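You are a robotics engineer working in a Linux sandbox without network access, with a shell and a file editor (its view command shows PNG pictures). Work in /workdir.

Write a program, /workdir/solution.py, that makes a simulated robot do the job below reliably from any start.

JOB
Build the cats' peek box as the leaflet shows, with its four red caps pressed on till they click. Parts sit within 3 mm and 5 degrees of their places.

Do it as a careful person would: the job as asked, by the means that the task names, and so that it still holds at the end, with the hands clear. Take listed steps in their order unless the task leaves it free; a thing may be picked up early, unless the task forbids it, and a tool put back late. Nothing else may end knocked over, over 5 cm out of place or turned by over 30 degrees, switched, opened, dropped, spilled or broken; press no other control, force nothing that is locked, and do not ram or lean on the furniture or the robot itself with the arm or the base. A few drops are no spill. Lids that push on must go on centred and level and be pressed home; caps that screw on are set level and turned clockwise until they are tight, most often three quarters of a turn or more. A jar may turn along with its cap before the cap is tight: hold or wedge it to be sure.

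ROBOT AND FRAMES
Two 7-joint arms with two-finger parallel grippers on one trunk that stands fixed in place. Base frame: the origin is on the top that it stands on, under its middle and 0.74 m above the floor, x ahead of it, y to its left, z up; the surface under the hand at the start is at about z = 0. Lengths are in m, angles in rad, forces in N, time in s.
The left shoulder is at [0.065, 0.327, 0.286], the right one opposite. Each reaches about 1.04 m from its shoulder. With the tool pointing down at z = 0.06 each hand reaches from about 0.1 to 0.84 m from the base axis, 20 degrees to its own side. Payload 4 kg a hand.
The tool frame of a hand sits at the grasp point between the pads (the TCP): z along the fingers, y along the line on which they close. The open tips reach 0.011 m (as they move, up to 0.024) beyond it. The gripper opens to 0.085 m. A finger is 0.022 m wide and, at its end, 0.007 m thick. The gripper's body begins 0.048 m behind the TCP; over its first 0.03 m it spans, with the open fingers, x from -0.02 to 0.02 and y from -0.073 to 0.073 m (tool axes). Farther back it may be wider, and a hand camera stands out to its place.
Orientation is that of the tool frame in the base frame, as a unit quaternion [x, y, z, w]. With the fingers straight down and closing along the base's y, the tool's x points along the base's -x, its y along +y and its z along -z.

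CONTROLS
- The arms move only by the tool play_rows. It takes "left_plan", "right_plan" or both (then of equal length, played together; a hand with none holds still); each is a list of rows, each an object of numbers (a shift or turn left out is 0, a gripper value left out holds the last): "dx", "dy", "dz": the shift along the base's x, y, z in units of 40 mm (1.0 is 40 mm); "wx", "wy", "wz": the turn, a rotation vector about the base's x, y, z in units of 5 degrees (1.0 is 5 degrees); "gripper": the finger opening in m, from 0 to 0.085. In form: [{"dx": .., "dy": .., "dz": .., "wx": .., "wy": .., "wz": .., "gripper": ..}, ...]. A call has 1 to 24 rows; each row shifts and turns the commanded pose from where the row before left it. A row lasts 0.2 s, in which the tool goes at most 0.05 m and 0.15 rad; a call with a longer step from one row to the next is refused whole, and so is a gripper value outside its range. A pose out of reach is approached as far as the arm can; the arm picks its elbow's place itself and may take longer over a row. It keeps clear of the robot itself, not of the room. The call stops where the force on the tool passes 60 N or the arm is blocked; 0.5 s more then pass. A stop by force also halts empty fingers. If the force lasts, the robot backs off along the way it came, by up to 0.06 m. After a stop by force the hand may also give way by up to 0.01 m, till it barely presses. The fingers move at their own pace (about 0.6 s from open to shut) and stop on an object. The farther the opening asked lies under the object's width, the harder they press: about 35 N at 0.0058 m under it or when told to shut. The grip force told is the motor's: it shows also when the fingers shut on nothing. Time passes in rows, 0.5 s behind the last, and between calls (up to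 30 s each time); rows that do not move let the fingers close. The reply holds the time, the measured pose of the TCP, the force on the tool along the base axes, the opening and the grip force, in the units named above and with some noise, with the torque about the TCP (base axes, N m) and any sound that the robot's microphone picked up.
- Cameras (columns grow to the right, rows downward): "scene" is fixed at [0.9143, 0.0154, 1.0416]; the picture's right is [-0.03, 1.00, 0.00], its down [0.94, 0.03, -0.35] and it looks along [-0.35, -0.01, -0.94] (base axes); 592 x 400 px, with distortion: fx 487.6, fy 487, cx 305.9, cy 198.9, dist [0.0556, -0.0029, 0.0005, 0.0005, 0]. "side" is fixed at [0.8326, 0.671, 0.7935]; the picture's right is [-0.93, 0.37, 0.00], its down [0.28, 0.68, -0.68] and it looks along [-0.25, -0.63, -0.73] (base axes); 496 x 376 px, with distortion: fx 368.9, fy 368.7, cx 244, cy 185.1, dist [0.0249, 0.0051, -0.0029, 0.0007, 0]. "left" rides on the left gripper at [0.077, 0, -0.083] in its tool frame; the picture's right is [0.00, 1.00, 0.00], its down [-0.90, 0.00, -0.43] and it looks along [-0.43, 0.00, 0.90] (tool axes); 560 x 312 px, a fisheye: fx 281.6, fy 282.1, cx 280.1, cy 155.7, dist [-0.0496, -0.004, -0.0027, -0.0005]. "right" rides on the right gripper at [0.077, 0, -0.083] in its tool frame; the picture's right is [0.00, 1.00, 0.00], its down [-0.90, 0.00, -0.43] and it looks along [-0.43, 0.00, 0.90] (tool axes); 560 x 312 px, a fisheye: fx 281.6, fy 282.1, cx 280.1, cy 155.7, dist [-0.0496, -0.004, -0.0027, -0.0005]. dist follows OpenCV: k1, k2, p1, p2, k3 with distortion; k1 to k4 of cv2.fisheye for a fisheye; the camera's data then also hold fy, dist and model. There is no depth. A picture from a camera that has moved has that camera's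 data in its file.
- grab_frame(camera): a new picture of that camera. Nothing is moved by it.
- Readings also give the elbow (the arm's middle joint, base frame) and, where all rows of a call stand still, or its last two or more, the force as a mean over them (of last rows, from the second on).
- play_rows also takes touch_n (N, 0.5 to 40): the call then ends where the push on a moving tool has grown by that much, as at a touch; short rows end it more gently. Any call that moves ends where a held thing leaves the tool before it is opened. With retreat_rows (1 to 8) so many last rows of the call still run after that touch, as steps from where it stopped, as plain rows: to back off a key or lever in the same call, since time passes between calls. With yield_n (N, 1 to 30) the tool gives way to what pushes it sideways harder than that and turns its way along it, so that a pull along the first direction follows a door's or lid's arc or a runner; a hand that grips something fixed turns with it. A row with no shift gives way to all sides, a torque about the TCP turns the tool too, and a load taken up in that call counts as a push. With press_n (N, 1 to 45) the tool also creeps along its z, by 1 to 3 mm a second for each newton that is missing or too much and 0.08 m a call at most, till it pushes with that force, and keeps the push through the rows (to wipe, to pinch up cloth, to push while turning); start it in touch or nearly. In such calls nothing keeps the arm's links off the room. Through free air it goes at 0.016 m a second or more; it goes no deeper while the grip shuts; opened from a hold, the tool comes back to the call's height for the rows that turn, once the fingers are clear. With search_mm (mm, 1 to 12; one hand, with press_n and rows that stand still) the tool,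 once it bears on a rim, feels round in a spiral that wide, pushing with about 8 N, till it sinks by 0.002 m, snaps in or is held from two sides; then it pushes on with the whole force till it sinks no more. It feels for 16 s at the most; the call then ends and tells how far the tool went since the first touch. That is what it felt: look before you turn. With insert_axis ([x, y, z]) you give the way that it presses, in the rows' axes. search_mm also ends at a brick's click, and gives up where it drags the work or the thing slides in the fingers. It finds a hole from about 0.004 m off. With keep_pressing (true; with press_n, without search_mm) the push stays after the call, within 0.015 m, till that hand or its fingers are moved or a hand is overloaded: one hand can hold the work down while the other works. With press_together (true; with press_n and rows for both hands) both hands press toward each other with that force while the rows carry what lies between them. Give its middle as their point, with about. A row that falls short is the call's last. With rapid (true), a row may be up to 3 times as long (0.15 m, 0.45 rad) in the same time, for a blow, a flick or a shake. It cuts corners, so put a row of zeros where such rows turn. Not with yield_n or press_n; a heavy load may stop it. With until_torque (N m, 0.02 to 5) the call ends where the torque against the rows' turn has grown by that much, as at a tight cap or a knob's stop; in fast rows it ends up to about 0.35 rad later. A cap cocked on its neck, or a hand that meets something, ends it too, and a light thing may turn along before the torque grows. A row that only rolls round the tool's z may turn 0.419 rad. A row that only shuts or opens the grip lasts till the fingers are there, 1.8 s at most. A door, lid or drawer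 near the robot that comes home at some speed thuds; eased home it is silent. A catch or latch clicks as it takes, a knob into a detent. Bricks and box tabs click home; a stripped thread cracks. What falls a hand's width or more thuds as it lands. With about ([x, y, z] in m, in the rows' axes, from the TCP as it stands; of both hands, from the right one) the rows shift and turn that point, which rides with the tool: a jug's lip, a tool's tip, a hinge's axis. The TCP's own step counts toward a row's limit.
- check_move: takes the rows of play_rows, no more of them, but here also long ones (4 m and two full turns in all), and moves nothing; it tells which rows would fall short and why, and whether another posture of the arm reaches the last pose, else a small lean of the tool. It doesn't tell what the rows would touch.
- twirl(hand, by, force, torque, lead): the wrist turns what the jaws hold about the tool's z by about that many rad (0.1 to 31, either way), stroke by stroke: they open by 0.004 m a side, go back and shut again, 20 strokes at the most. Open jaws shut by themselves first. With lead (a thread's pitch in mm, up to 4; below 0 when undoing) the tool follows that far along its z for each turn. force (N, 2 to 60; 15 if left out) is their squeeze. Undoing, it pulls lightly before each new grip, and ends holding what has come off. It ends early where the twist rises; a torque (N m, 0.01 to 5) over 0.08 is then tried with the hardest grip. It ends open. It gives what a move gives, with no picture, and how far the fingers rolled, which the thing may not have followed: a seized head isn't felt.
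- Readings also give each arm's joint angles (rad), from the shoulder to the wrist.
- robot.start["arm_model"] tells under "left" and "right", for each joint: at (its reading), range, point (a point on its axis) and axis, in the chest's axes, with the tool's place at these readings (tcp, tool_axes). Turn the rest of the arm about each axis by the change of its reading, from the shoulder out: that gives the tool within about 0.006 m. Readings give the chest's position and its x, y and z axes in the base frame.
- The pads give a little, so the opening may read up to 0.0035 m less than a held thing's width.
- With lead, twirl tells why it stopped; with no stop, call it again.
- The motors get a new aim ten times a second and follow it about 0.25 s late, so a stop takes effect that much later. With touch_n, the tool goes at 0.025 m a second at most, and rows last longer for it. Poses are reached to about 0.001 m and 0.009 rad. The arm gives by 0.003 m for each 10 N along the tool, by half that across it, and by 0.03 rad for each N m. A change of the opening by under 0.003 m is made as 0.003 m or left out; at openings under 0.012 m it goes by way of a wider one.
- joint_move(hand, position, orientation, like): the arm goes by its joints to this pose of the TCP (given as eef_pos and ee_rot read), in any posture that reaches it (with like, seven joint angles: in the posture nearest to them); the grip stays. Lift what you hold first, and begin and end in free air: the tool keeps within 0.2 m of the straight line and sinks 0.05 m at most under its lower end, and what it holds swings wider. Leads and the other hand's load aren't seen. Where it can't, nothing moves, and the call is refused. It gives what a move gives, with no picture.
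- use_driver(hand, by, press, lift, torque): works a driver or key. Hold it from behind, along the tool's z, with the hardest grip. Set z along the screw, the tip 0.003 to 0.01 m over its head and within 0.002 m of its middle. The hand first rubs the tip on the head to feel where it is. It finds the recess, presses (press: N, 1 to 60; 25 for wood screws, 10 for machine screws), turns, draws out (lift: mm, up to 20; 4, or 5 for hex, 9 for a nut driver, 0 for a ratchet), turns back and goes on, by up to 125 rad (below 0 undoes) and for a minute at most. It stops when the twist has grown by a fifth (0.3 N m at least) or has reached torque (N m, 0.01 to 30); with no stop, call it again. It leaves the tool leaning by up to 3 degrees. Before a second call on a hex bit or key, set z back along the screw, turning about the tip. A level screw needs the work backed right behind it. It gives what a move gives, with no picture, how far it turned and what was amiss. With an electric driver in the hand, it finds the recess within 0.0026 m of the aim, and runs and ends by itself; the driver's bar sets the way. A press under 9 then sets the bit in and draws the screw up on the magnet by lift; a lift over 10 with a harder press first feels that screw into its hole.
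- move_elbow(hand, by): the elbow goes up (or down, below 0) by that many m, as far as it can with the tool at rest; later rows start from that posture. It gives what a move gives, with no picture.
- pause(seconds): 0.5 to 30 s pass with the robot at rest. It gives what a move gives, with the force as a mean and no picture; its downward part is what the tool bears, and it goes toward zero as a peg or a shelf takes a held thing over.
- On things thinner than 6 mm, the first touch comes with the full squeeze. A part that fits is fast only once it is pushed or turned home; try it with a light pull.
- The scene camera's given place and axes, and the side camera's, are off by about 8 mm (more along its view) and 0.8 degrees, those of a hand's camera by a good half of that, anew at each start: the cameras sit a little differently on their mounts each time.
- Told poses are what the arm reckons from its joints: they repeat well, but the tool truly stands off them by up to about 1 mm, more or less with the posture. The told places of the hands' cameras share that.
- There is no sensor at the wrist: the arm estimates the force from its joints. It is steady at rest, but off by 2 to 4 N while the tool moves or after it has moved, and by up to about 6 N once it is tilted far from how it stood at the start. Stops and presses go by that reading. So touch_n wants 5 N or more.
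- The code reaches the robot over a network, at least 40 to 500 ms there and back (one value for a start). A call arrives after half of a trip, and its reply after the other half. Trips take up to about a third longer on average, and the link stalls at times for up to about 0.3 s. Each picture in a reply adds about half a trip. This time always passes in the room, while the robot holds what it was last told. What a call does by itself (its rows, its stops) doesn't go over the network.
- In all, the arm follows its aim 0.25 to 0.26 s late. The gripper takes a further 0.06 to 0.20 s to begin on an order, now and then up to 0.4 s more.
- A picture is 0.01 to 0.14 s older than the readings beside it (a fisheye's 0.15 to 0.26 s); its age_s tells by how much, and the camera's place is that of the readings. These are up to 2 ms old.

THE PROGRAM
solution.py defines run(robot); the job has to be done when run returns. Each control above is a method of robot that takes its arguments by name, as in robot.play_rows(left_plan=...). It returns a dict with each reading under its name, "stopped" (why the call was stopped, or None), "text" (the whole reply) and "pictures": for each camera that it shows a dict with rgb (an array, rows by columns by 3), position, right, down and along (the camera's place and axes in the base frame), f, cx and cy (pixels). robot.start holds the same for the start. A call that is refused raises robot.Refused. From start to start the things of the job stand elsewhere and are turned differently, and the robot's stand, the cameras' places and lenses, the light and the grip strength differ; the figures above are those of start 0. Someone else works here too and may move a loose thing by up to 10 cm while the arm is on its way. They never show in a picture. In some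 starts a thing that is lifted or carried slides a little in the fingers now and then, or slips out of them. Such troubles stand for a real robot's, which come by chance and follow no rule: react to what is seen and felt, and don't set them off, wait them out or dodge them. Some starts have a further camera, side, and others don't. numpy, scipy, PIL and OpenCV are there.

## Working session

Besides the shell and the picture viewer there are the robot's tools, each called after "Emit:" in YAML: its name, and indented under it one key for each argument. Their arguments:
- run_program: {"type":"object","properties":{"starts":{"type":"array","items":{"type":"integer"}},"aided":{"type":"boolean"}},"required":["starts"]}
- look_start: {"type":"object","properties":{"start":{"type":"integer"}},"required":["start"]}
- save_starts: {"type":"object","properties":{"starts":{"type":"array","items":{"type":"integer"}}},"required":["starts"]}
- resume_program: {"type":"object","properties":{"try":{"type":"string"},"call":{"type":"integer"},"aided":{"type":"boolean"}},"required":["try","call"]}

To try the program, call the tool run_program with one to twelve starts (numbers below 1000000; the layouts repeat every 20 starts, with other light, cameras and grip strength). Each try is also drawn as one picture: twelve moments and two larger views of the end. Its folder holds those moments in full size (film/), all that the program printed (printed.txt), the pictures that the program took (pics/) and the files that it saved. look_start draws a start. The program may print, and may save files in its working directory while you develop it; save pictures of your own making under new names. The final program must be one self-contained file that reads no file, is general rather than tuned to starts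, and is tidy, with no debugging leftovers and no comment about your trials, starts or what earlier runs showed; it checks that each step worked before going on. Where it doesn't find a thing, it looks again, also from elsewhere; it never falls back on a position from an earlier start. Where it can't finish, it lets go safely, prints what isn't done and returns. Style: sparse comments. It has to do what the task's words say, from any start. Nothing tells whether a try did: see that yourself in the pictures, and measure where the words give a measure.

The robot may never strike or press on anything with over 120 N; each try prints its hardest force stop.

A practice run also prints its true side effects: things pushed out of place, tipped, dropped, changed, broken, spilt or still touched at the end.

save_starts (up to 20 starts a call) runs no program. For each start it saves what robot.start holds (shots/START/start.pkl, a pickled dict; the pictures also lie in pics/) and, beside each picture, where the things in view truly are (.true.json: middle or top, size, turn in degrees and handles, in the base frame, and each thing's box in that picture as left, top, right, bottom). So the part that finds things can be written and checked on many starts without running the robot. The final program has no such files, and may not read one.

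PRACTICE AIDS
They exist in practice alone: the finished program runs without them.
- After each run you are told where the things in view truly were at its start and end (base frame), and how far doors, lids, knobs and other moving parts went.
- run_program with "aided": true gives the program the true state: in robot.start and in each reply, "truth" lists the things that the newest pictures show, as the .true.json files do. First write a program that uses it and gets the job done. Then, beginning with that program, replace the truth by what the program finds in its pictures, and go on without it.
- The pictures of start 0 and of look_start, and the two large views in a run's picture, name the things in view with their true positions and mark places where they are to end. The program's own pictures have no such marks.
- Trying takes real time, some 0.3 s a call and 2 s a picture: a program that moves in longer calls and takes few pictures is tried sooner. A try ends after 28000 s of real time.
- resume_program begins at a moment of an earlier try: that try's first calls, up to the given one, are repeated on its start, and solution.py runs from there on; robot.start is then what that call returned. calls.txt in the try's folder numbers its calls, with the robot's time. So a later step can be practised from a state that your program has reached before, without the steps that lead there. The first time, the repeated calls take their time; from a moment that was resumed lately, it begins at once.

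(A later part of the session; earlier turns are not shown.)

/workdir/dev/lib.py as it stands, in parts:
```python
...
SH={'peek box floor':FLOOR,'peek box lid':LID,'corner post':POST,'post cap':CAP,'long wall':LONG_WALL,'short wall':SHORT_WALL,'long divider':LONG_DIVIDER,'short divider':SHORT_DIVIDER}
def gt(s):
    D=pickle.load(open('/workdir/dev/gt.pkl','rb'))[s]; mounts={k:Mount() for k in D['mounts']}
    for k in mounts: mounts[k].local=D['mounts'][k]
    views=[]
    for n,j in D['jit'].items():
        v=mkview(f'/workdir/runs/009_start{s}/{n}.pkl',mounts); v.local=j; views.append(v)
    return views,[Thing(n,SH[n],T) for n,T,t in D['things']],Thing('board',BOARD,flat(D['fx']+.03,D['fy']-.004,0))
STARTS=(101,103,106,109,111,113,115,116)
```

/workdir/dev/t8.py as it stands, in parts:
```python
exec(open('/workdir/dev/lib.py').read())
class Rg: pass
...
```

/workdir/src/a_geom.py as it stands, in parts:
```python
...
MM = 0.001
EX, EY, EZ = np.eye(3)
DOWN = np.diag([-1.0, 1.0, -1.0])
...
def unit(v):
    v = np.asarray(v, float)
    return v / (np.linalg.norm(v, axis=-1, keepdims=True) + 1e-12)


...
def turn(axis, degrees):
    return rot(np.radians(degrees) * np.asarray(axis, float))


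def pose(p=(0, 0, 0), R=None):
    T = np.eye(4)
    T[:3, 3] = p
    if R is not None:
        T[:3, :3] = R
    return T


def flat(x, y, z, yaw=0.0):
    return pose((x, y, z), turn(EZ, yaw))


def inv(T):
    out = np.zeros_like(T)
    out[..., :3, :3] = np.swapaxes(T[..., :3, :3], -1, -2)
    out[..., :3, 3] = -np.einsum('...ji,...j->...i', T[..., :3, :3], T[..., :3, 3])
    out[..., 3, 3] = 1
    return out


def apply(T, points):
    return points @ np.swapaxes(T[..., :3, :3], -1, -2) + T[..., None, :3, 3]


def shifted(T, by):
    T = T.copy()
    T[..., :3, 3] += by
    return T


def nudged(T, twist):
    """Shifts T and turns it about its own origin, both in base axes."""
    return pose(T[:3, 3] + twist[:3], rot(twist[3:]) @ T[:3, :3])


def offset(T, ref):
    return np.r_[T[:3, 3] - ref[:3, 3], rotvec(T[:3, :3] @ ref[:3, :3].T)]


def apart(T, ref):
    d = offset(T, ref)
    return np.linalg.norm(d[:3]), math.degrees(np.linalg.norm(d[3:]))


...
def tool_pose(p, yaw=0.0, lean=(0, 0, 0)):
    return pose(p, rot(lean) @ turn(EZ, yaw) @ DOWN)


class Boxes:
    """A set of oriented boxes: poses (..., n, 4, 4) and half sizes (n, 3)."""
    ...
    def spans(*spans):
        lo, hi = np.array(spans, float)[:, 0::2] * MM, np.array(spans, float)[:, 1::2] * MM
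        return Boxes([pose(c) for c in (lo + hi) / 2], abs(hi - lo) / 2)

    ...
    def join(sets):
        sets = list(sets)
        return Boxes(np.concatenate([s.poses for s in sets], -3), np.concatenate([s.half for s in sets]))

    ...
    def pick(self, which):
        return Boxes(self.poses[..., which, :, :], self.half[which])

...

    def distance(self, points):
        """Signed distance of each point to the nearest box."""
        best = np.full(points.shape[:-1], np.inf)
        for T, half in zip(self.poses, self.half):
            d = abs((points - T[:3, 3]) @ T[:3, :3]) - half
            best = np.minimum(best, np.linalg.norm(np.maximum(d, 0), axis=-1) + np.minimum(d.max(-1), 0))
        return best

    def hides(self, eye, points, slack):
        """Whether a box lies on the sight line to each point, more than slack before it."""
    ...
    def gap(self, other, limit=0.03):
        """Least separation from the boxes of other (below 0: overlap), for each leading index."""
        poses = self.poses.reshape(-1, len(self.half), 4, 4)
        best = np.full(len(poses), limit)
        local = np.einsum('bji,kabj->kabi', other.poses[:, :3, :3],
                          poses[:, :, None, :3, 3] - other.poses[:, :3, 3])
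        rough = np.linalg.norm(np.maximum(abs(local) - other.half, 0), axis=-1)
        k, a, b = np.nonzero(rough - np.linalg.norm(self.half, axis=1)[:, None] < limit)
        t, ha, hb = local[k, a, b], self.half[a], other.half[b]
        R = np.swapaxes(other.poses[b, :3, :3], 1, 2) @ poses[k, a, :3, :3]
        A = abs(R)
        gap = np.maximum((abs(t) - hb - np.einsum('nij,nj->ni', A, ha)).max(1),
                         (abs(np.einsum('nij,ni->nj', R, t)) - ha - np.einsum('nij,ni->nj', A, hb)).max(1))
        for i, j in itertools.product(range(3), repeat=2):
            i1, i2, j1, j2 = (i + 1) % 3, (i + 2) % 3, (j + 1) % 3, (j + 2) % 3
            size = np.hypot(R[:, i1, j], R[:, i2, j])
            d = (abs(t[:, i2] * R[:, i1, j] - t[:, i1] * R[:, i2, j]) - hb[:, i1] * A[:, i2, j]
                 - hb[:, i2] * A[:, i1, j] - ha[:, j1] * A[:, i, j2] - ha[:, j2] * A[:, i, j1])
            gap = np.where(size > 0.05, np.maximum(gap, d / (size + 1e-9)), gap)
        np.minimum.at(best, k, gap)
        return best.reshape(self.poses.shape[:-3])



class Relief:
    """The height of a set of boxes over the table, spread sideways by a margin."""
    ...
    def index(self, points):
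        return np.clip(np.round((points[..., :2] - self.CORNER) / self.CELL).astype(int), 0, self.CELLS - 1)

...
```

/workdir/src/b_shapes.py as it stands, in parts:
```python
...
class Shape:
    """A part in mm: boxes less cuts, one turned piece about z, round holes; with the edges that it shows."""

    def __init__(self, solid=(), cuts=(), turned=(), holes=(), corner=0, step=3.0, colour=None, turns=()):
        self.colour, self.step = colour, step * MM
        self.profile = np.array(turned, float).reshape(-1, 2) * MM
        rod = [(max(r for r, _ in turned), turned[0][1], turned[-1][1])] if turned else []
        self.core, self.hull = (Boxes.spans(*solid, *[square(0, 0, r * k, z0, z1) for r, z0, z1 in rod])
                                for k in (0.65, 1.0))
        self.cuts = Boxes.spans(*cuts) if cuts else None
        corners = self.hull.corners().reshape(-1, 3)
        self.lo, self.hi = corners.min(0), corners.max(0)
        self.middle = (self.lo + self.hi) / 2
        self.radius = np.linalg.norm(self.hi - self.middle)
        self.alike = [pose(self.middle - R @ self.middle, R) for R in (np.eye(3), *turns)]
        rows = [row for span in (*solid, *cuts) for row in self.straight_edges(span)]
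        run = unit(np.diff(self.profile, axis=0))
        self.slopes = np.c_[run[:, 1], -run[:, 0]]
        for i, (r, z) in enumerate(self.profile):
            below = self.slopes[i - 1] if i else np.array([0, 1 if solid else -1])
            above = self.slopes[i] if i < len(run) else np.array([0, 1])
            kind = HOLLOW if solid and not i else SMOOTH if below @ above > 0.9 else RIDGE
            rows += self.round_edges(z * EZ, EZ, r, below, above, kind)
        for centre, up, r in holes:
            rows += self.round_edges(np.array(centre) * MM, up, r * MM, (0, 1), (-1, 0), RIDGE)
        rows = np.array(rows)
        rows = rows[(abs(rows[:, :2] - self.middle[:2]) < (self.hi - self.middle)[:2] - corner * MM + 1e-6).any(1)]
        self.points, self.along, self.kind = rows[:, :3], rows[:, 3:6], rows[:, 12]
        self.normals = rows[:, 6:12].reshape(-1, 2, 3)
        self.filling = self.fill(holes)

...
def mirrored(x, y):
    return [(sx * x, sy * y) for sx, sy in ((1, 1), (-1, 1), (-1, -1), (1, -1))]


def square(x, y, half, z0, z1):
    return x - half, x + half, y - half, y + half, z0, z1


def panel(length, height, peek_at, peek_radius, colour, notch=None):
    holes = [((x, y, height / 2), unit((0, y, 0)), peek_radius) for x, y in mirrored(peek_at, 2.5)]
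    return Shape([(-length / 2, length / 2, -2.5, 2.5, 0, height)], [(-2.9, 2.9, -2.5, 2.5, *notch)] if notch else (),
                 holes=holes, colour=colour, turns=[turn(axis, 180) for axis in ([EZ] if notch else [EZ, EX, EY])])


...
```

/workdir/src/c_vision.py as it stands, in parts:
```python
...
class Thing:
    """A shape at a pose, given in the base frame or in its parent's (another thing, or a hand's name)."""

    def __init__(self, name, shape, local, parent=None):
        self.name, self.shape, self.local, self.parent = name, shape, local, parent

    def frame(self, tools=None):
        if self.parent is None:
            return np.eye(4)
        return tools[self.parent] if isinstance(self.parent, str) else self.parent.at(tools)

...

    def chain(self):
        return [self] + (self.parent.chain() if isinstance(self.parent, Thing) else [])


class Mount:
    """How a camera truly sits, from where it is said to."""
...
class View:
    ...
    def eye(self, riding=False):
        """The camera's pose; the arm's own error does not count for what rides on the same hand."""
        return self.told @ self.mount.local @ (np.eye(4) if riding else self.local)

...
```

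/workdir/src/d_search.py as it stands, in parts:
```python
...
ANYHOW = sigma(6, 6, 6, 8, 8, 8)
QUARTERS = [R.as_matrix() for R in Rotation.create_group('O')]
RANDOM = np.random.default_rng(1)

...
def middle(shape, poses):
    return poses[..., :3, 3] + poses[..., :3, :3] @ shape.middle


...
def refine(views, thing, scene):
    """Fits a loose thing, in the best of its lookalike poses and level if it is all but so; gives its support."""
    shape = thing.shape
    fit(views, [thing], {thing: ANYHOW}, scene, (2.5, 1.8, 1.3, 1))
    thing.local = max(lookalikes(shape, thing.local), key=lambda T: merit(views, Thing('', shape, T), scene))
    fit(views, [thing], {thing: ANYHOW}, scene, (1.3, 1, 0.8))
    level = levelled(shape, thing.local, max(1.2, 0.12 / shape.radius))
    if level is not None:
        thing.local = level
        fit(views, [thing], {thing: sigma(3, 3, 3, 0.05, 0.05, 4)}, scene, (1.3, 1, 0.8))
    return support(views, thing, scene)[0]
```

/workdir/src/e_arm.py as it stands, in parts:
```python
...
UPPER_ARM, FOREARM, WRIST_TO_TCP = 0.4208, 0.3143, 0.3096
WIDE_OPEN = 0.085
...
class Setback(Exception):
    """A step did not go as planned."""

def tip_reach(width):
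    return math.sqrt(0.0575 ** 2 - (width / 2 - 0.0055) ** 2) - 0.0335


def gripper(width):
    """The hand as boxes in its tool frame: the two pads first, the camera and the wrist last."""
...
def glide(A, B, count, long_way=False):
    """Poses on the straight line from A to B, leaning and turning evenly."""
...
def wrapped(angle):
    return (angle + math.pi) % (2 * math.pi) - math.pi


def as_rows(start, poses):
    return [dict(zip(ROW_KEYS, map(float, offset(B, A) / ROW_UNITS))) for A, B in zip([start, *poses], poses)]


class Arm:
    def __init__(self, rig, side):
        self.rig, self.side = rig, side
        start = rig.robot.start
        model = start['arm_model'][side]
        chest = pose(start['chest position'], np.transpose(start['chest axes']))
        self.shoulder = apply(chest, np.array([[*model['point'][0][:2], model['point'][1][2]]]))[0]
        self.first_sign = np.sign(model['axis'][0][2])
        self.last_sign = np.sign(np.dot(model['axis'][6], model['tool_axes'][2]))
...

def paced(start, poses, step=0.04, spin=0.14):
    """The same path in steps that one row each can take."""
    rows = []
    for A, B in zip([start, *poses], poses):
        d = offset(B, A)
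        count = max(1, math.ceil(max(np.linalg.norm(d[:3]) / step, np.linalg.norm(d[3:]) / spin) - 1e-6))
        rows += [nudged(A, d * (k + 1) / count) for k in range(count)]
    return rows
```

View /workdir/v.png

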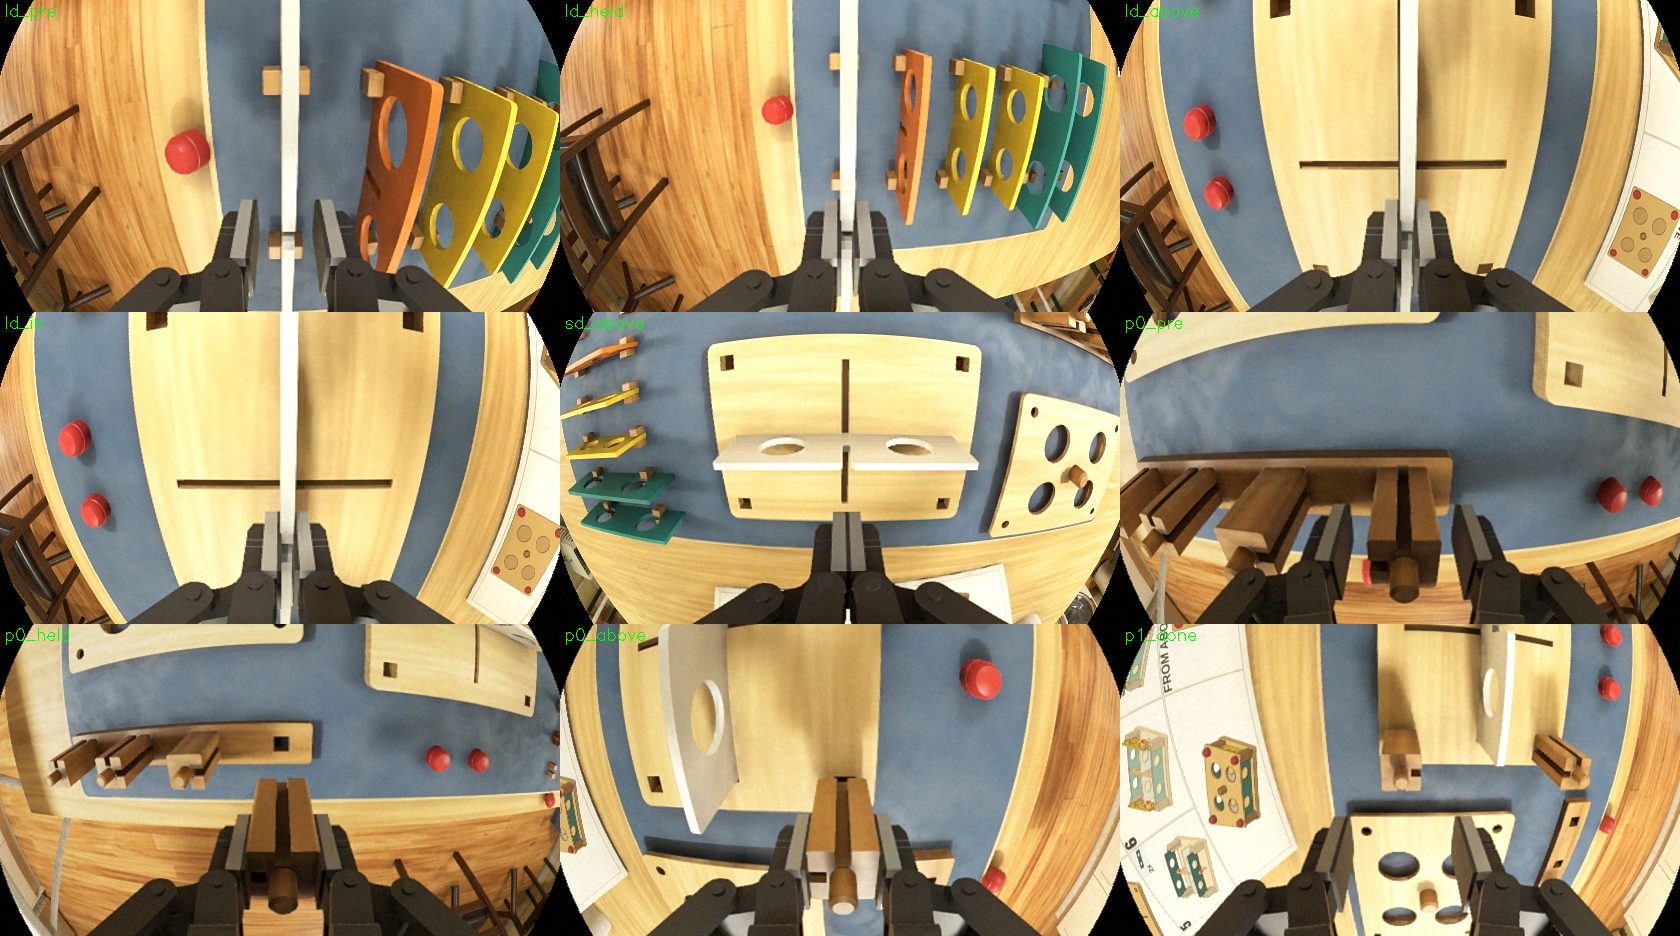

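```bash
cd /workdir && df -h . | tail -1; free -m; nproc; ls runs/010_start0 runs/010_start0/pics; cat runs/010_start0/log.txt | cut -c1-250 | head -60; head -c 1500 runs/010_start0/calls.txt; cat runs/010_start0/pics/*right*.json | head -c 900
```

```text
/dev/vda        252G  1.9G   80G   3% /
               total        used        free      shared  buff/cache   available
Mem:            3984         221        3860          13          53        3763
Swap:              0           0           0
2
runs/010_start0:
calls.txt
film
film.png
log.txt
pics
printed.txt
solution.py

runs/010_start0/pics:
000_left.json
000_left.png
000_right.json
000_right.png
000_scene.json
000_scene.png
000_side.json
000_side.png
020_right.json
020_right.png
021_left.json
021_left.png
022_scene.json
022_scene.png
050_right.json
050_right.png
051_scene.json
051_scene.png
left [2.129, -0.609, 1.244, 1.77, 0.572, 1.588, 2.201]
repose  None [ 0.1   0.6  -0.2   0.    0.   -0.16] [-0.134, 0.312, -0.272, 1.587, 0.087, 1.253, 1.421] 6.7
right [-0.051, 0.34, -0.672, 1.583, 0.22, 1.295, 2.489]
repose  None [-0.1  -0.3  -0.2   0.16  0.   -0.  ] [-0.145, 0.312, -0.284, 1.588, 0.087, 1.253, 1.417] 10.8
(array(0.44), np.float64(0.9418765354622486), np.float64(-2.5509360588972028)) (array(0.51), np.float64(0.9297405217443708), np.float64(-0.34459011767316156)) 0.010500000000000047
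left [0.48 0.05 0.2 ] every row is in reach None [ 0.   -1.9  -0.5  -0.18  0.24  0.27] [0.312, 0.531, 0.236, 1.878, -1.136, 1.04, -2.491] [-1.0, -0.4, 1.9] 21.4
right [ 0.53 -0.05  0.3 ] every row is in reach None [-0.4   0.15  0.25 -0.23  0.12  0.3 ] [-0.033, 0.49, -0.239, 1.545, -0.754, 1.103, 0.182] [0.8, -1.5, -3.8] 26.2
right [ 0.53 -0.01  0.26] every row is in reach None [-0.9  -0.27  0.47 -0.23  0.08  0.41] [0.042, 0.559, -0.262, 1.588, -0.784, 0.958, 0.204] [0.8, -3.5, -2.4] 28.4
right [0.53 0.01 0.24] every row is in reach None [-0.9   0.01  0.89 -0.23  0.08  0.41] [0.079, 0.599, -0.274, 1.599, -0.801, 0.89, 0.215] [1.0, -3.3, -1.4] 30.4
right [0.53 0.02 0.23] every row is in reach None [-0.2  -0.19  0.69 -0.23  0.08  0.41] [0.098, 0.62, -0.281, 1.6, -0.81, 0.857, 0.22] [1.1, -1.7, -1.9] 32.2
right [0.53 0.03 0.22] every row is in reach None [-0.8  -0.1   0.3  -0.23  0.08  0.41] [0.115, 0.642, -0.286, 1.604, -0.819, 0.822, 0.227] [-0.4, -1.4, -2.5] 34.0
right [0.53 0.03 0.22] every row is in reach None [-0.7  -0.3   0.4  -0.23  0.12  0.3 ] [0.115, 0.641, -0.286, 1.604, -0.819, 0.822, 0.227] [-0.2, -1.4, -2.5] 38.2
left [0.48 0.05 0.2 ] every row is in reach None [-0.1  -2.   -0.2  -0.18  0.09  0.21] [0.312, 0.529, 0.236, 1.878, -1.138, 1.04, -2.489] [-0.8, -0.4, 2.0] 40.3
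left [0.48 0.12 0.27] every row is in reach None [ 0.1  -1.71  0.49 -0.18  0.09  0.21] [0.202, 0.407, 0.309, 1.801, -0.974, 1.253, -2.585] [-1.5, 0.5, -0.2] 42.5
right [ 0.53 -0.04  0.29] every row is in reach None [-0.4  -0.89  0.79 -0.23  0.02  0.26] [-0.014, 0.511, -0.253, 1.562, -0.759, 1.052, 0.187] [2.1, -1.8, -4.0] 44.7
(array(0.45), np.float64(1.5978246412188746), np.float64(2.878045220042988)) (array(0.45), np.float64(1.5383661424640982), np.float64(1.8358388201338303)) 0.011499999999999986
right [ 0.5  -0.12  0.2 ] every row is in reach None [ 0.6  -1.4  -0.2   0.   -0.   -0.16] [-0.29, 1.04, -0.105, 1.82, -1.321, 1.552, -1.869] [1.4, -4.8, -5.4] 52.0
left [0.5  0.07 0.2 ] every row is in reach None [ 0.3  -3.2  -1.4  -0.    0.23  0.  ] [-0.386, 1.1, -0.429, 1.84, -1.293, 1.253, 2.813] [-1.6, 0.5, 0.7] 62.5
right [ 0.5  -0.03  0.2 ] every row is in reach None [-0.2  -1.   -0.6   0.   -0.   -0.16] [-0.133, 1.04, -0.169, 1.857, -1.491, 1.442, -1.831] [2.9, -4.7, -5.5] 65.1
right [0.5 0.  0.2] every row is in reach None [ 0.3  -1.   -0.5   0.   -0.   -0.16] [-0.084, 1.045, -0.197, 1.852, -1.546, 1.401, -1.824] [2.8, -5.2, -4.6] 67.3
right [0.5  0.02 0.2 ] every row is in reach None [ 0.3  -1.4  -0.5   0.   -0.   -0.16] [-0.059, 1.047, -0.211, 1.848, -1.574, 1.382, -1.82] [2.8, -4.8, -4.6] 69.1
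right [0.5  0.03 0.2 ] every row is in reach None [-0.1  -0.9  -0.4   0.   -0.   -0.16] [-0.033, 1.051, -0.225, 1.845, -1.602, 1.363, -1.819] [2.2, -5.9, -6.9] 70.8
right [ 0.5  -0.12  0.2 ] every row is in reach None [ 0.6  -1.7  -0.3   0.   -0.   -0.16] [-0.291, 1.04, -0.105, 1.82, -1.321, 1.552, -1.868] [0.4, -2.5, -7.0] 74.6
left [0.5  0.3  0.25] every row is in reach None [ 0.1  -3.9  -1.5  -0.08 -0.08  0.32] [0.134, 0.365, 0.086, 1.6, -0.035, 1.176, 1.525] [-0.4, -1.5, 0.5] 79.3
right [ 0.5  -0.3   0.25] every row is in reach None [ 0.2  -1.2   1.2  -0.32  0.16  0.4 ] [-0.216, 0.4, -0.407, 1.578, 0.171, 1.201, 1.353] [-1.8, 0.7, 0.8] 89.8
elbow  [ 0.   -4.   -1.8  -0.08 -0.08  0.32] [0.133, 0.365, 0.084, 1.6, -0.035, 1.176, 1.525] 91.1
elbow  [ 0.3  -1.3   1.4  -0.32  0.16  0.16] [-0.216, 0.4, -0.407, 1.578, 0.171, 1.201, 1.351] 92.3
left [0.5  0.1  0.15] every row is in reach None [ 0.2  -3.5  -2.   -0.08 -0.08  0.32] [0.513, 0.599, 0.045, 1.566, -0.031, 0.976, 1.108] [-1.5, -0.2, 0.2] 95.2
(0.3, 0, 0) [ 0.3  0.  -0. ] [ 0.2  -3.1  -1.8  -0.08 -0.08  0.32]
(0.3, 0, 0) [ 0.6  0.  -0. ] [ 0.2  -3.1  -1.9  -0.08 -0.08  0.32]
(0.3, 0, 0) [ 0.9  0.  -0. ] [ 0.7  -3.2  -1.9  -0.08 -0.08  0.32]
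(0.3, 0, 0) [ 1.2  0.  -0. ] [ 0.7  -3.3  -1.7  -0.08 -0.08  0.32]
(-0.5, 0, 0) [ 0.7  0.  -0. ] [ 0.7  -3.3  -1.7  -0.08 -0.08  0.32]
(-0.5, 0, 0) [ 0.2  0.  -0. ] [ 0.7  -3.3  -1.7  -0.08 -0.08  0.32]
(-0.5, 0, 0) [-0.3  0.  -0. ] [-0.3  -3.3  -1.7  -0.08 -0.08  0.32]
(0, 0.4, 0) [-0.3  0.4 -0. ] [-0.3  -3.3  -1.8  -0.08 -0.08  0.32]
(0, 0.4, 0) [-0.3  0.8 -0. ] [-0.3  -2.2  -1.9  -0.08 -0.08  0.32]
(0, 0.4, 0) [-0.3  1.2 -0. ] [-0.4  -2.2  -1.9  -0.08 -0.08  0.32]
(0, -0.6, 0) [-0.3  0.6 -0. ] [-0.4  -2.2  -1.9  -0.08 -0.08  0.32]
(0, -0.6, 0) [-0.3 -0.  -0. ] [-0.2  -3.2  -2.1  -0.08 -0.08  0.32]
(0, 0, -3) [-0.3 -0.  -3. ] [-0.5  -3.2  -5.2  -0.08 -0.08  0.32]
(0, 0, -3) [-0.3 -0.  -6. ] [-0.4  -3.4  -8.2  -0.08 -0.08  0.32]
(0, 0, -3) [-0.3 -0.  -9. ] [  0.1   -3.4  -11.2   -0.08  -0.08   0.32]
(0, 0, -3) [ -0.3  -0.  -12. ] [ -0.1   -3.8  -13.3   -0.08  -0.08   0.32]
1 6.7 s joint_move
2 10.8 s joint_move
3 11.3 s check_move
4 17.0 s play_rows
5 21.4 s play_rows
6 21.8 s check_move
7 26.2 s play_rows
8 26.7 s check_move
9 28.4 s play_rows
10 28.9 s check_move
11 30.4 s play_rows
12 30.9 s check_move
13 32.2 s play_rows
14 32.6 s check_move
15 34.0 s play_rows
16 34.5 s grab_frame
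17 35.1 s grab_frame
18 35.8 s grab_frame
19 36.4 s check_move
20 38.2 s play_rows
21 38.6 s check_move
22 40.3 s play_rows
23 40.8 s check_move
24 42.5 s play_rows
25 42.9 s check_move
26 44.7 s play_rows
27 45.1 s check_move
28 50.9 s play_rows
29 52.0 s play_rows
30 52.4 s check_move
31 58.1 s play_rows
32 62.5 s play_rows
33 62.9 s check_move
34 65.1 s play_rows
35 65.8 s check_move
36 67.3 s play_rows
37 67.7 s check_move
38 69.1 s play_rows
39 69.5 s check_move
40 70.8 s play_rows
41 71.3 s grab_frame
42 71.9 s grab_frame
43 72.6 s check_move
44 74.6 s play_rows
45 75.0 s check_move
46 79.3 s play_rows
47 79.8 s check_move
48 85.5 s play_rows
49 89.8 s play_rows
50 91.1 s move_elbow
51 92.3 s move_elbow
52 92.7 s check_move
53 95.2 s play_rows
54 96.5 s play_rows
55 97.8 s play_rows
56 99.2 s play_rows
57 100.5 s play_rows
58 101.9 s play_rows
59 103.2 s play_rows
60 104.6 s play_rows
61 105.9 s play_rows
62 107.2 s play_rows
63 108.6 s play_rows
64 109.9 s play_rows
65 111.2 s play_rows
66 112.6 s play_rows
67 114.0 s play_rows
68 115.3 s play_rows
69 116.6 s play_rows
{"position": [0.3572, -0.155, 0.3721], "right": [-0.0015, 1.0, -0.0004], "down": [0.9023, 0.0015, 0.4312], "along": [0.4312, 0.0003, -0.9023], "f": 281.6, "cx": 280.1, "cy": 155.7, "fy": 282.1, "dist": [-0.0496, -0.004, -0.0027, -0.0005], "model": "fisheye", "age_s": 0.222}{"position": [0.6055, -0.0245, 0.2758], "right": [0.0033, -0.7089, -0.7053], "down": [-0.9004, -0.3091, 0.3064], "along": [-0.4352, 0.634, -0.6393], "f": 281.6, "cx": 280.1, "cy": 155.7, "fy": 282.1, "dist": [-0.0496, -0.004, -0.0027, -0.0005], "model": "fisheye", "age_s": 0.223}{"position": [0.424, -0.0491, 0.1992], "right": [0.0002, -0.0007, 1.0], "down": [0.9018, -0.4321, -0.0004], "along": [0.4321, 0.9018, 0.0005], "f": 281.6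, "cx": 280.1, "cy": 155.7, "fy": 282.1, "dist": [-0.0496, -0.004, -0.0027, -0.0005], "model": "fisheye", "age_s": 0.222}
```

```bash
cd /workdir && python3 - <<'E'
import re
s=open('src/e_arm.py').read()
a=s.index('class Arm:'); 
s=s[:a]+'''def paced(start, poses, step=0.04, spin=0.14):
    """The same path in steps that one row each can take."""
    rows = []
    for A, B in zip([start, *poses], poses):
        d = offset(B, A)
        count = max(1, math.ceil(max(np.linalg.norm(d[:3]) / step, np.linalg.norm(d[3:]) / spin) - 1e-6))
        rows += [nudged(A, d * (k + 1) / count) for k in range(count)]
    return rows


def backed(tools, by):
    return shifted(tools, -by * tools[..., :3, 2])


def leaning(tools):
    return np.arccos(np.clip(-tools[..., 2, 2], -1, 1))


class Arm:
    def __init__(self, room, side):
        self.room, self.side, self.outward = room, side, 1 if side == 'left' else -1
        start = room.robot.start
        model = start['arm_model'][side]
        chest = pose(start['chest position'], np.transpose(start['chest axes']))
        self.shoulder = apply(chest, np.array([[*model['point'][0][:2], model['point'][1][2]]]))[0]
        self.first_sign = np.sign(model['axis'][0][2])
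        self.last_sign = np.sign(np.dot(model['axis'][6], model['tool_axes'][2]))
        self.mount, self.held, self.grip = Mount(), None, 0.0
        self.aim = self.at()
        self.camera = inv(self.aim) @ View(start['pictures'][side]).told

    def read(self, name):
        return self.room.readings[f'{self.side}_{name}']

    def at(self):
        return pose(self.read('eef_pos'), Rotation.from_quat(self.read('ee_rot')).as_matrix())

    def width(self):
        return float(np.clip(self.read('grip_width'), 0, WIDE_OPEN))

    def holds(self, width):
        return self.read('grip_force') > 5 and abs(self.width() - width) < 0.0035

    def posture(self, poses):
        """With the elbow up: the wrist's distance from the shoulder, its bend and its roll."""
        z = poses[..., :3, 2]
        line = poses[..., :3, 3] - WRIST_TO_TCP * z - self.shoulder
        far = np.linalg.norm(line, axis=-1, keepdims=True)
        along = (UPPER_ARM ** 2 - FOREARM ** 2 + far ** 2) / (2 * far)
        up = unit(EZ - line * line[..., 2:] / far ** 2)
        forearm = unit(line * (1 - along / far) - up * np.sqrt(np.maximum(UPPER_ARM ** 2 - along ** 2, 0)))
        hinge = np.cross(z, forearm)
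        roll = np.arctan2((hinge * poses[..., :3, 0]).sum(-1), (hinge * poses[..., :3, 1]).sum(-1))
        return far[..., 0], np.arccos(np.clip((forearm * z).sum(-1), -1, 1)), roll

    def strain(self, poses):
        """0 for easy poses, more near the joints' ends, infinite out of reach."""
        far, bend, roll = self.posture(poses)
        cost = (np.maximum(far - 0.67, 0) * 15 + np.maximum(bend - 1.7, 0) * 3 + np.maximum(0.5 - bend, 0) * 3
                + np.maximum(abs(roll) - 2.4, 0) * 2)
        return np.where((far < 0.72) & (far > 0.27) & (bend < 1.96) & (bend > 0.15) & (abs(roll) < 2.9), cost, np.inf)

    def long_way(self, goal):
        """Whether the wrist has to turn the long way round to get to a pose."""
        roll = np.unwrap(self.posture(np.array([self.aim, *glide(self.aim, goal, 12)]))[2])
        now = self.read('joint angles')[6] * self.last_sign
        return abs(now + wrapped(roll[0] - now) + roll[-1] - roll[0]) > math.pi

    def play(self, poses, grip=None, rest=0, **options):
        """Plays one row to each pose and then rests; gives why the arm stopped, if it did."""
        rows = as_rows(self.aim, poses) + [{} for _ in range(rest)]
        if grip is not None:
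            rows[0]['gripper'] = float(np.clip(grip, 0, WIDE_OPEN))
        for i in range(0, len(rows), 24):
            stopped = self.room.call('play_rows', **{f'{self.side}_plan': rows[i:i + 24]}, **options)['stopped']
            if stopped or self.held and not self.holds(self.grip):
                break
        self.aim = poses[-1] if len(poses) else self.aim
        shift, angle = apart(self.aim, self.at())
        if stopped or shift > 1.2 * MM or angle > 0.6:
            self.aim = self.at()
        return stopped

    def slide(self, goal, step=0.03, **options):
        return self.play(paced(self.aim, [goal], step), **options)

    def set_grip(self, width):
        self.play([], width, rest=1)

    def reaches(self, poses):
        every = math.ceil(len(poses) / 24)
        rows = as_rows(self.aim, list(poses)[::-every][::-1])
        return 'fall short' not in self.room.robot.check_move(**{f'{self.side}_plan': rows})['text']

    def repose(self, T):
        """Goes to a pose by the joints, ending in the usual elbow-up posture."""
        _, bend, roll = self.posture(T)
        line = T[:3, 3] - WRIST_TO_TCP * T[:3, 2] - self.shoulder
        like = [self.first_sign * math.atan2(line[1], line[0]), 0.6, 0, 1.5, 0, bend, self.last_sign * roll]
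        self.room.call('joint_move', hand=self.side, position=T[:3, 3].tolist(), like=list(map(float, like)),
                       orientation=Rotation.from_matrix(T[:3, :3]).as_quat().tolist())
        self.aim = self.at()
'''
open('src/e_arm.py','w').write(s)
s=open('src/a_geom.py').read()
s=s.replace('''    def distance(self, points):''','''    def grown(self, by):
        return Boxes(self.poses, self.half + by)

    def dotted(self, step):
        """Points all over the boxes."""
        grids = [itertools.product(*(np.linspace(-h, h, math.ceil(2 * h / step) + 1) for h in half))
                 for half in self.half]
        return np.concatenate([apply(T, np.array(list(grid))) for T, grid in zip(self.poses, grids)])

    def distance(self, points):''').replace('''poses.shape[:-3])



class Relief''','''poses.shape[:-3])


class Relief''')
open('src/a_geom.py','w').write(s)
s=open('src/b_shapes.py').read()
s=s.replace('''    def __init__(self, solid=(), cuts=(), turned=(), holes=(), corner=0, step=3.0, colour=None, turns=()):
        self.colour, self.step = colour, step * MM''','''    def __init__(self, name, colour, solid=(), cuts=(), turned=(), holes=(), corner=0, step=3.0, turns=()):
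        self.name, self.colour, self.step = name, colour, step * MM''')
a=s.index('def panel(')
s=s[:a]+'''def panel(name, colour, length, height, peek_at, peek_radius, notch=None):
    return Shape(name, colour, [(-length / 2, length / 2, -2.5, 2.5, 0, height)],
                 cuts=[(-2.9, 2.9, -2.5, 2.5, *notch)] if notch else (),
                 holes=[((x, y, height / 2), unit((0, y, 0)), peek_radius) for x, y in mirrored(peek_at, 2.5)],
                 turns=[turn(axis, 180) for axis in ([EZ] if notch else [EZ, EX, EY])])


CORNERS = mirrored(97, 67)
FLOOR = Shape('floor', 'pale', [(-115, 115, -85, 85, 0, 16)],
              cuts=[square(x, y, 6.25, 4, 16) for x, y in CORNERS]
              + [(-94.2, 94.2, -2.75, 2.75, 12, 16), (-2.75, 2.75, -64.2, 64.2, 12, 16)],
              corner=7, step=4, turns=[turn(EZ, 180)])
LID = Shape('lid', 'pale', [(-115, 115, -85, 85, 0, 6)], turned=[(10.8, 6), (10.8, 28.5), (9.8, 30)],
            holes=[((x, y, z), up, r) for places, r in ((CORNERS, 5.3), (mirrored(48, 35), 22.8))
                   for x, y in places for z, up in ((6, EZ), (0, -EZ))],
            corner=7, step=4, turns=[turn(EZ, 180)])
POST = Shape('post', 'brown', [square(0, 0, 12.9, 11, 68), square(0, 0, 5.9, 0, 11)],
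             cuts=[(5.5, 12.9, -2.75, 2.75, 11, 68), (-2.75, 2.75, 5.5, 12.9, 11, 68)],
             turned=[(4.8, 68), (4.8, 82), (3.6, 84)], step=2.5)
CAP = Shape('cap', 'red', turned=[(11.9, 0), (11.9, 10), (11.2, 15.5), (9.4, 20)], holes=[((0, 0, 0), -EZ, 5.2)],
            step=2.5, turns=[turn(EZ, angle) for angle in range(30, 360, 30)])
LONG_DIVIDER = panel('long divider', 'white', 188, 61, 48, 18, (30.5, 61))
SHORT_DIVIDER = panel('short divider', 'orange', 128, 61, 34, 17, (0, 30.5))
LONG_WALL = panel('long wall', 'green', 181, 57, 45, 18)
SHORT_WALL = panel('short wall', 'yellow', 121, 57, 28, 15)
PANELS = (LONG_WALL, SHORT_WALL, SHORT_DIVIDER, LONG_DIVIDER)

MAT_TOP = 10 * MM
HOLDERS = [(x, 279) for x in range(-125, 126, 50)]
RACK = [(105, -282 + 66 * k) for k in (-1.5, -0.5, 0.5, 1.5)]
BOARD = Shape('mat', 'blue', [(-166, 166, -421, 421, 0, 10), (87, 123, -407, -157, 10, 22)]
              + [(-140, 10, y - 5, y + 5, 10, 18) for y in (-349, -211)]
              + [(x + sx * 0.26, x + sx, y + sy - 5.7, y + sy + 5.7, 10, 25)
                 for x, y in HOLDERS for sx, sy in mirrored(11, 53)],
              cuts=[square(x, y, 6.2, 11, 22) for x, y in RACK], corner=12, step=6)


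def seat(x, y, z, yaw=0):
    return flat(x * MM, y * MM, z * MM, yaw)


# The leaflet's steps: each part's seats on the floor, and the heights (mm) over them where it has to thread in.
SEATS = {LONG_DIVIDER: [seat(0, 0, 12)],
         SHORT_DIVIDER: [seat(0, 0, 12, 90)],
         POST: [seat(x, y, 5, 180 + 90 * k) for k, (x, y) in enumerate(CORNERS)],
         LONG_WALL: [seat(0, y, 16) for y in (-67, 67)],
         SHORT_WALL: [seat(x, 0, 16, 90) for x in (-97, 97)],
         LID: [seat(0, 0, 73)],
         CAP: [seat(x, y, 79) for x, y in CORNERS]}
GATES = {LONG_DIVIDER: (4,), SHORT_DIVIDER: (61, 30.5, 4), POST: (11,), LONG_WALL: (73, 57), SHORT_WALL: (73, 57),
         LID: (16,), CAP: (10,)}
'''
open('src/b_shapes.py','w').write(s)
s=open('src/c_vision.py').read()
s=s.replace('''    def __init__(self, name, shape, local, parent=None):
        self.name, self.shape, self.local, self.parent = name, shape, local, parent
''','''    def __init__(self, shape, local, parent=None):
        self.shape, self.local, self.parent = shape, local, parent
''').replace('''    def chain(self):''','''    def centre(self, tools=None):
        return apply(self.at(tools), self.shape.middle[None])[0]

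    def chain(self):''')
open('src/c_vision.py','w').write(s)
s=open('src/d_search.py').read()
s=s.replace("Thing('', shape, T)","Thing(shape, T)").replace("QUARTERS = [R.as_matrix() for R in Rotation.create_group('O')]\n","")
open('src/d_search.py','w').write(s)
s=open('dev/lib.py').read()
s=s.replace("Thing(n,SH[n],T)","Thing(SH[n],T)").replace("Thing('board',BOARD","Thing(BOARD")
open('dev/lib.py','w').write(s)
E
cat > src/f_room.py <<'E'


# ---------------------------------------------------------------- moving about and looking

CLEARANCE = 0.015
OVER_ALL_PARTS = 0.1
LOOKS = np.array([turn(EZ, yaw) @ DOWN @ turn(EY, lean) for yaw in range(0, 360, 30) for lean in (15, 0, -15, -30)])
DETOURS = np.array(list(itertools.product(np.arange(0.36, 0.7, 0.055), np.arange(-0.42, 0.5, 0.07))))


def surroundings(mat):
    """The table, the leaflet that leans behind the mat, and what stands past the table's right end."""
    foot = mat[0, 3] - 0.18
    leaflet = Boxes.spans((-200, 0, -330, 330, -20, 340)).at(pose((foot, 0, 0), turn(EY, -35)))
    beyond = Boxes.spans((-100, 1100, -1200, -625, 0, 180)).at(pose((0, mat[1, 3], 0)))
    return Boxes.join([Boxes.spans((-200, 1100, -1200, 1200, -50, 0)), leaflet, beyond])


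class Room:
    """The robot, with what it knows of the things around it."""

    def __init__(self, robot):
        self.robot, self.readings = robot, robot.start
        self.arms = [Arm(self, 'left'), Arm(self, 'right')]
        self.things, self.floor = [], None
        self.limits = surroundings(flat(0.55, 0, 0))

    def call(self, name, **arguments):
        try:
            self.readings = getattr(self.robot, name)(**arguments)
        except self.robot.Refused as refusal:
            raise Setback(f'a move was refused: {refusal}') from None
        return self.readings

    def other(self, arm):
        return self.arms[arm is self.arms[0]]

    def tools(self):
        return {arm.side: arm.at() for arm in self.arms}

    def standing(self, *without):
        return [t for t in self.things if t not in without and not isinstance(t.parent, str)]

    def loose(self, shape):
        return [t for t in self.things if t.shape is shape and t.parent is not self.floor]

    def built(self):
        return [t for t in self.things if self.floor in t.chain()]

    def obstacles(self, *without):
        return Boxes.join([self.limits] + [t.shape.hull.at(t.at()) for t in self.standing(*without)])

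    def bulk(self, arm, width=None):
        """A hand and what it holds, in the tool frame."""
        hand = gripper(arm.width() if width is None else width)
        return Boxes.join([hand, arm.held.shape.hull.at(arm.held.local)]) if arm.held else hand

    def crowded(self, arm, poses):
        """Whether the other arm, as it stands, is too near to each pose."""
        other = self.other(arm)
        there = other.at()
        wrists = backed(poses, WRIST_TO_TCP)[..., 1, 3] - backed(there, WRIST_TO_TCP)[1, 3]
        return ((wrists * arm.outward < 0.2) | ((poses[..., 1, 3] - there[1, 3]) * arm.outward < 0.06)
                | (self.bulk(arm).at(poses).gap(self.bulk(other).at(there), 0.05) < 0.045))

    def routes(self, arm, goal, opening):
        """Ways to a pose over all that stands between, best first; a load is kept low and off the box."""
        start, load = arm.aim, arm.held
        relief = Relief(self.obstacles(), CLEARANCE)
        dots = Boxes.join([self.bulk(arm), self.bulk(arm, opening).pick(slice(6))]).dotted(0.025)
        long_way = arm.long_way(goal)
        spin = apart(glide(start, goal, 8, long_way)[0], start)[1] * 8
        direct = np.linalg.norm(goal[:2, 3] - start[:2, 3])
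        extra = np.linalg.norm(DETOURS - start[:2, 3], axis=1) + np.linalg.norm(DETOURS - goal[:2, 3], axis=1) - direct
        found = []
        for via in [(start[:2, 3] + goal[:2, 3]) / 2, *DETOURS[extra < (0.25 if load else -1)]]:
            corners = np.array([start[:2, 3], via, goal[:2, 3]])
            marks = np.r_[0, np.cumsum(np.linalg.norm(np.diff(corners, axis=0), axis=1) + 1e-9)]
            count = math.ceil(max(marks[-1] / 0.024, spin / 7.5, 1))
            poses = np.array([start, *glide(start, goal, count, long_way)])
            for axis in (0, 1):
                poses[:, axis, 3] = np.interp(np.linspace(0, marks[-1], count + 1), marks, corners[:, axis])
            points = apply(poses, dots)
            ground = np.maximum(relief.at(points), 0 if load else OVER_ALL_PARTS)
            needed = poses[:, 2, 3] + (ground + CLEARANCE - points[..., 2]).max(1)
            needed = ndimage.maximum_filter1d(needed, 3, mode='nearest')
            if not load:
                needed = np.maximum(needed, poses[:, 2, 3])
            steps = abs(np.arange(count + 1) - np.arange(count + 1)[:, None])
            needed[[0, -1]] = np.maximum(needed[[0, -1]], poses[[0, -1], 2, 3])
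            poses[:, 2, 3] = (needed - 0.02 * steps).max(1)
            cost = 100 * (arm.posture(poses)[0] > 0.722).mean() + marks[-1]
            if load:
                centres = apply(poses, apply(load.local, load.shape.middle[None]))[:, 0]
                over_box = (abs(apply(inv(self.floor.at()), centres)[:, :2]) < FLOOR.hi[:2] + 0.01).all(1)
                risk = 12 * centres[:, 2] + 4 * over_box + 30 * np.maximum(centres[:, 0] - 0.66, 0)
                cost += risk.mean() * max(marks[-1], spin / 400)
            found.append((cost, [poses[0], *poses, poses[-1], goal]))
        return [path for _, path in sorted(found, key=lambda route: route[0])]

    def travel(self, arm, goal, opening=None, meeting=False):
        """Takes a hand to a pose in free air; the other one makes way unless the two are to meet."""
        other = self.other(arm)
        path = self.routes(arm, goal, opening)[0]
        if not meeting and not other.held and self.crowded(arm, np.array(path)).any():
            self.park(other)
        if not arm.reaches(path):
            high = shifted(goal, max(0, 0.25 - goal[2, 3]) * EZ)
            self.check(arm, arm.slide(shifted(arm.aim, max(0, 0.25 - arm.aim[2, 3]) * EZ)))
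            arm.repose(high if np.isfinite(arm.strain(high)) else path[-2])
            path = self.routes(arm, goal, opening)[0]
        self.check(arm, arm.play(paced(arm.aim, path), opening, rest=2))
        shift, angle = apart(arm.at(), goal)
        if shift > 0.008 or angle > 3:
            raise Setback(f'the {arm.side} hand fell short of its goal')

    def check(self, arm, stopped=None):
        """Raises a setback where the hand has lost its load or was stopped."""
        if arm.held and not arm.holds(arm.grip):
            part, arm.held = arm.held, None
            self.things.remove(part)
            raise Lost(part.shape, part.centre(self.tools()))
        if stopped:
            raise Setback(stopped)

    def park(self, arm):
        rest = tool_pose((0.42, arm.outward * 0.52, 0.28), arm.outward * 60)
        if apart(arm.aim, rest)[0] > 0.01:
            self.travel(arm, rest, meeting=True)

    def snap(self, arm):
        view = View(self.robot.grab_frame(camera=arm.side)['pictures'][arm.side], arm.side, arm.mount)
        view.tools = {**self.tools(), arm.side: view.told @ inv(arm.camera)}
        view.robot_boxes = Boxes.join(gripper(a.width()).pick(slice(9 if a is arm else None)).at(view.tools[a.side])
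                                      for a in self.arms).grown(MM)
        return view

    def viewpoints(self, arm, thing, distance, taken):
        """Poses for a hand's camera to look at a thing from, and how poor each one is."""
        other, T = self.other(arm), thing.at(self.tools())
        target = thing.centre(self.tools())
        R = np.repeat(LOOKS, 3, 0)
        far = np.tile([1, 1.25, 1.55], len(LOOKS))
        rays = R @ arm.camera[:3, 2]
        eyes = target - rays * distance * far[:, None]
        tools = np.array([pose(eye - r @ arm.camera[:3, 3], r) for eye, r in zip(eyes, R)])
        roll = arm.posture(tools)[2] - arm.posture(arm.aim)[2]
        cost = (arm.strain(tools) + 2.5 * (far - 1) + leaning(tools) + 0.15 * abs(roll)
                + np.linalg.norm(tools[:, :3, 3] - arm.aim[:3, 3], axis=1))
        faces = 1 / (thing.shape.hi - thing.shape.lo)
        cost += 2 * (1 - abs(rays @ T[:3, :3]) @ faces / np.linalg.norm(faces))
        for view in taken:
            cost += 3 * np.exp((rays @ unit(target - view.eye()[:3, 3]) - 1) * 5)
        blockers = [t.shape.core.at(t.at(self.tools())) for t in self.things if t is not thing]
        blockers = Boxes.join([self.limits, *blockers] + [gripper(other.width()).at(other.at())] * bool(other.held))
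        cost += 4 * np.mean([blockers.hides(spot, eyes, 0) for spot in apply(T, thing.shape.filling[:8])], 0)
        hands = gripper(arm.width()).at(tools)
        unfit = (hands.gap(self.obstacles()) < 0.025) | (hands.corners()[..., 2].min((1, 2)) < OVER_ALL_PARTS + 0.005)
        if other.held:
            unfit |= self.crowded(arm, tools)
        return tools, np.where(unfit, np.inf, cost + 0.4 * self.crowded(arm, tools))

    def look_at(self, thing, distance, taken=(), arms=None):
        """A new picture of a thing, from a side that the views taken so far lack."""
        options = [(arm, *self.viewpoints(arm, thing, distance, taken)) for arm in arms or self.arms if not arm.held]
        arm, tools, cost = min(options, key=lambda option: option[2].min())
        if not np.isfinite(cost.min()):
            raise Setback(f'there is no view of the {thing.shape.name}')
        self.travel(arm, tools[cost.argmin()])
        return self.snap(arm)

    def look_round(self, thing, distance, count, arms=None):
        views = []
        for _ in range(count):
            views.append(self.look_at(thing, distance, views, arms))
        return views
E
python3 - <<'E'
s=open('/workdir/src/e_arm.py').read()
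s=s.replace('''def tip_reach''','''class Lost(Setback):
    """A part is not where it was."""

    def __init__(self, shape, near):
        super().__init__(f'lost a {shape.name}')
        self.shape, self.near = shape, near


def tip_reach''',1)
open('/workdir/src/e_arm.py','w').write(s)
E
```

```text
(no output)
```

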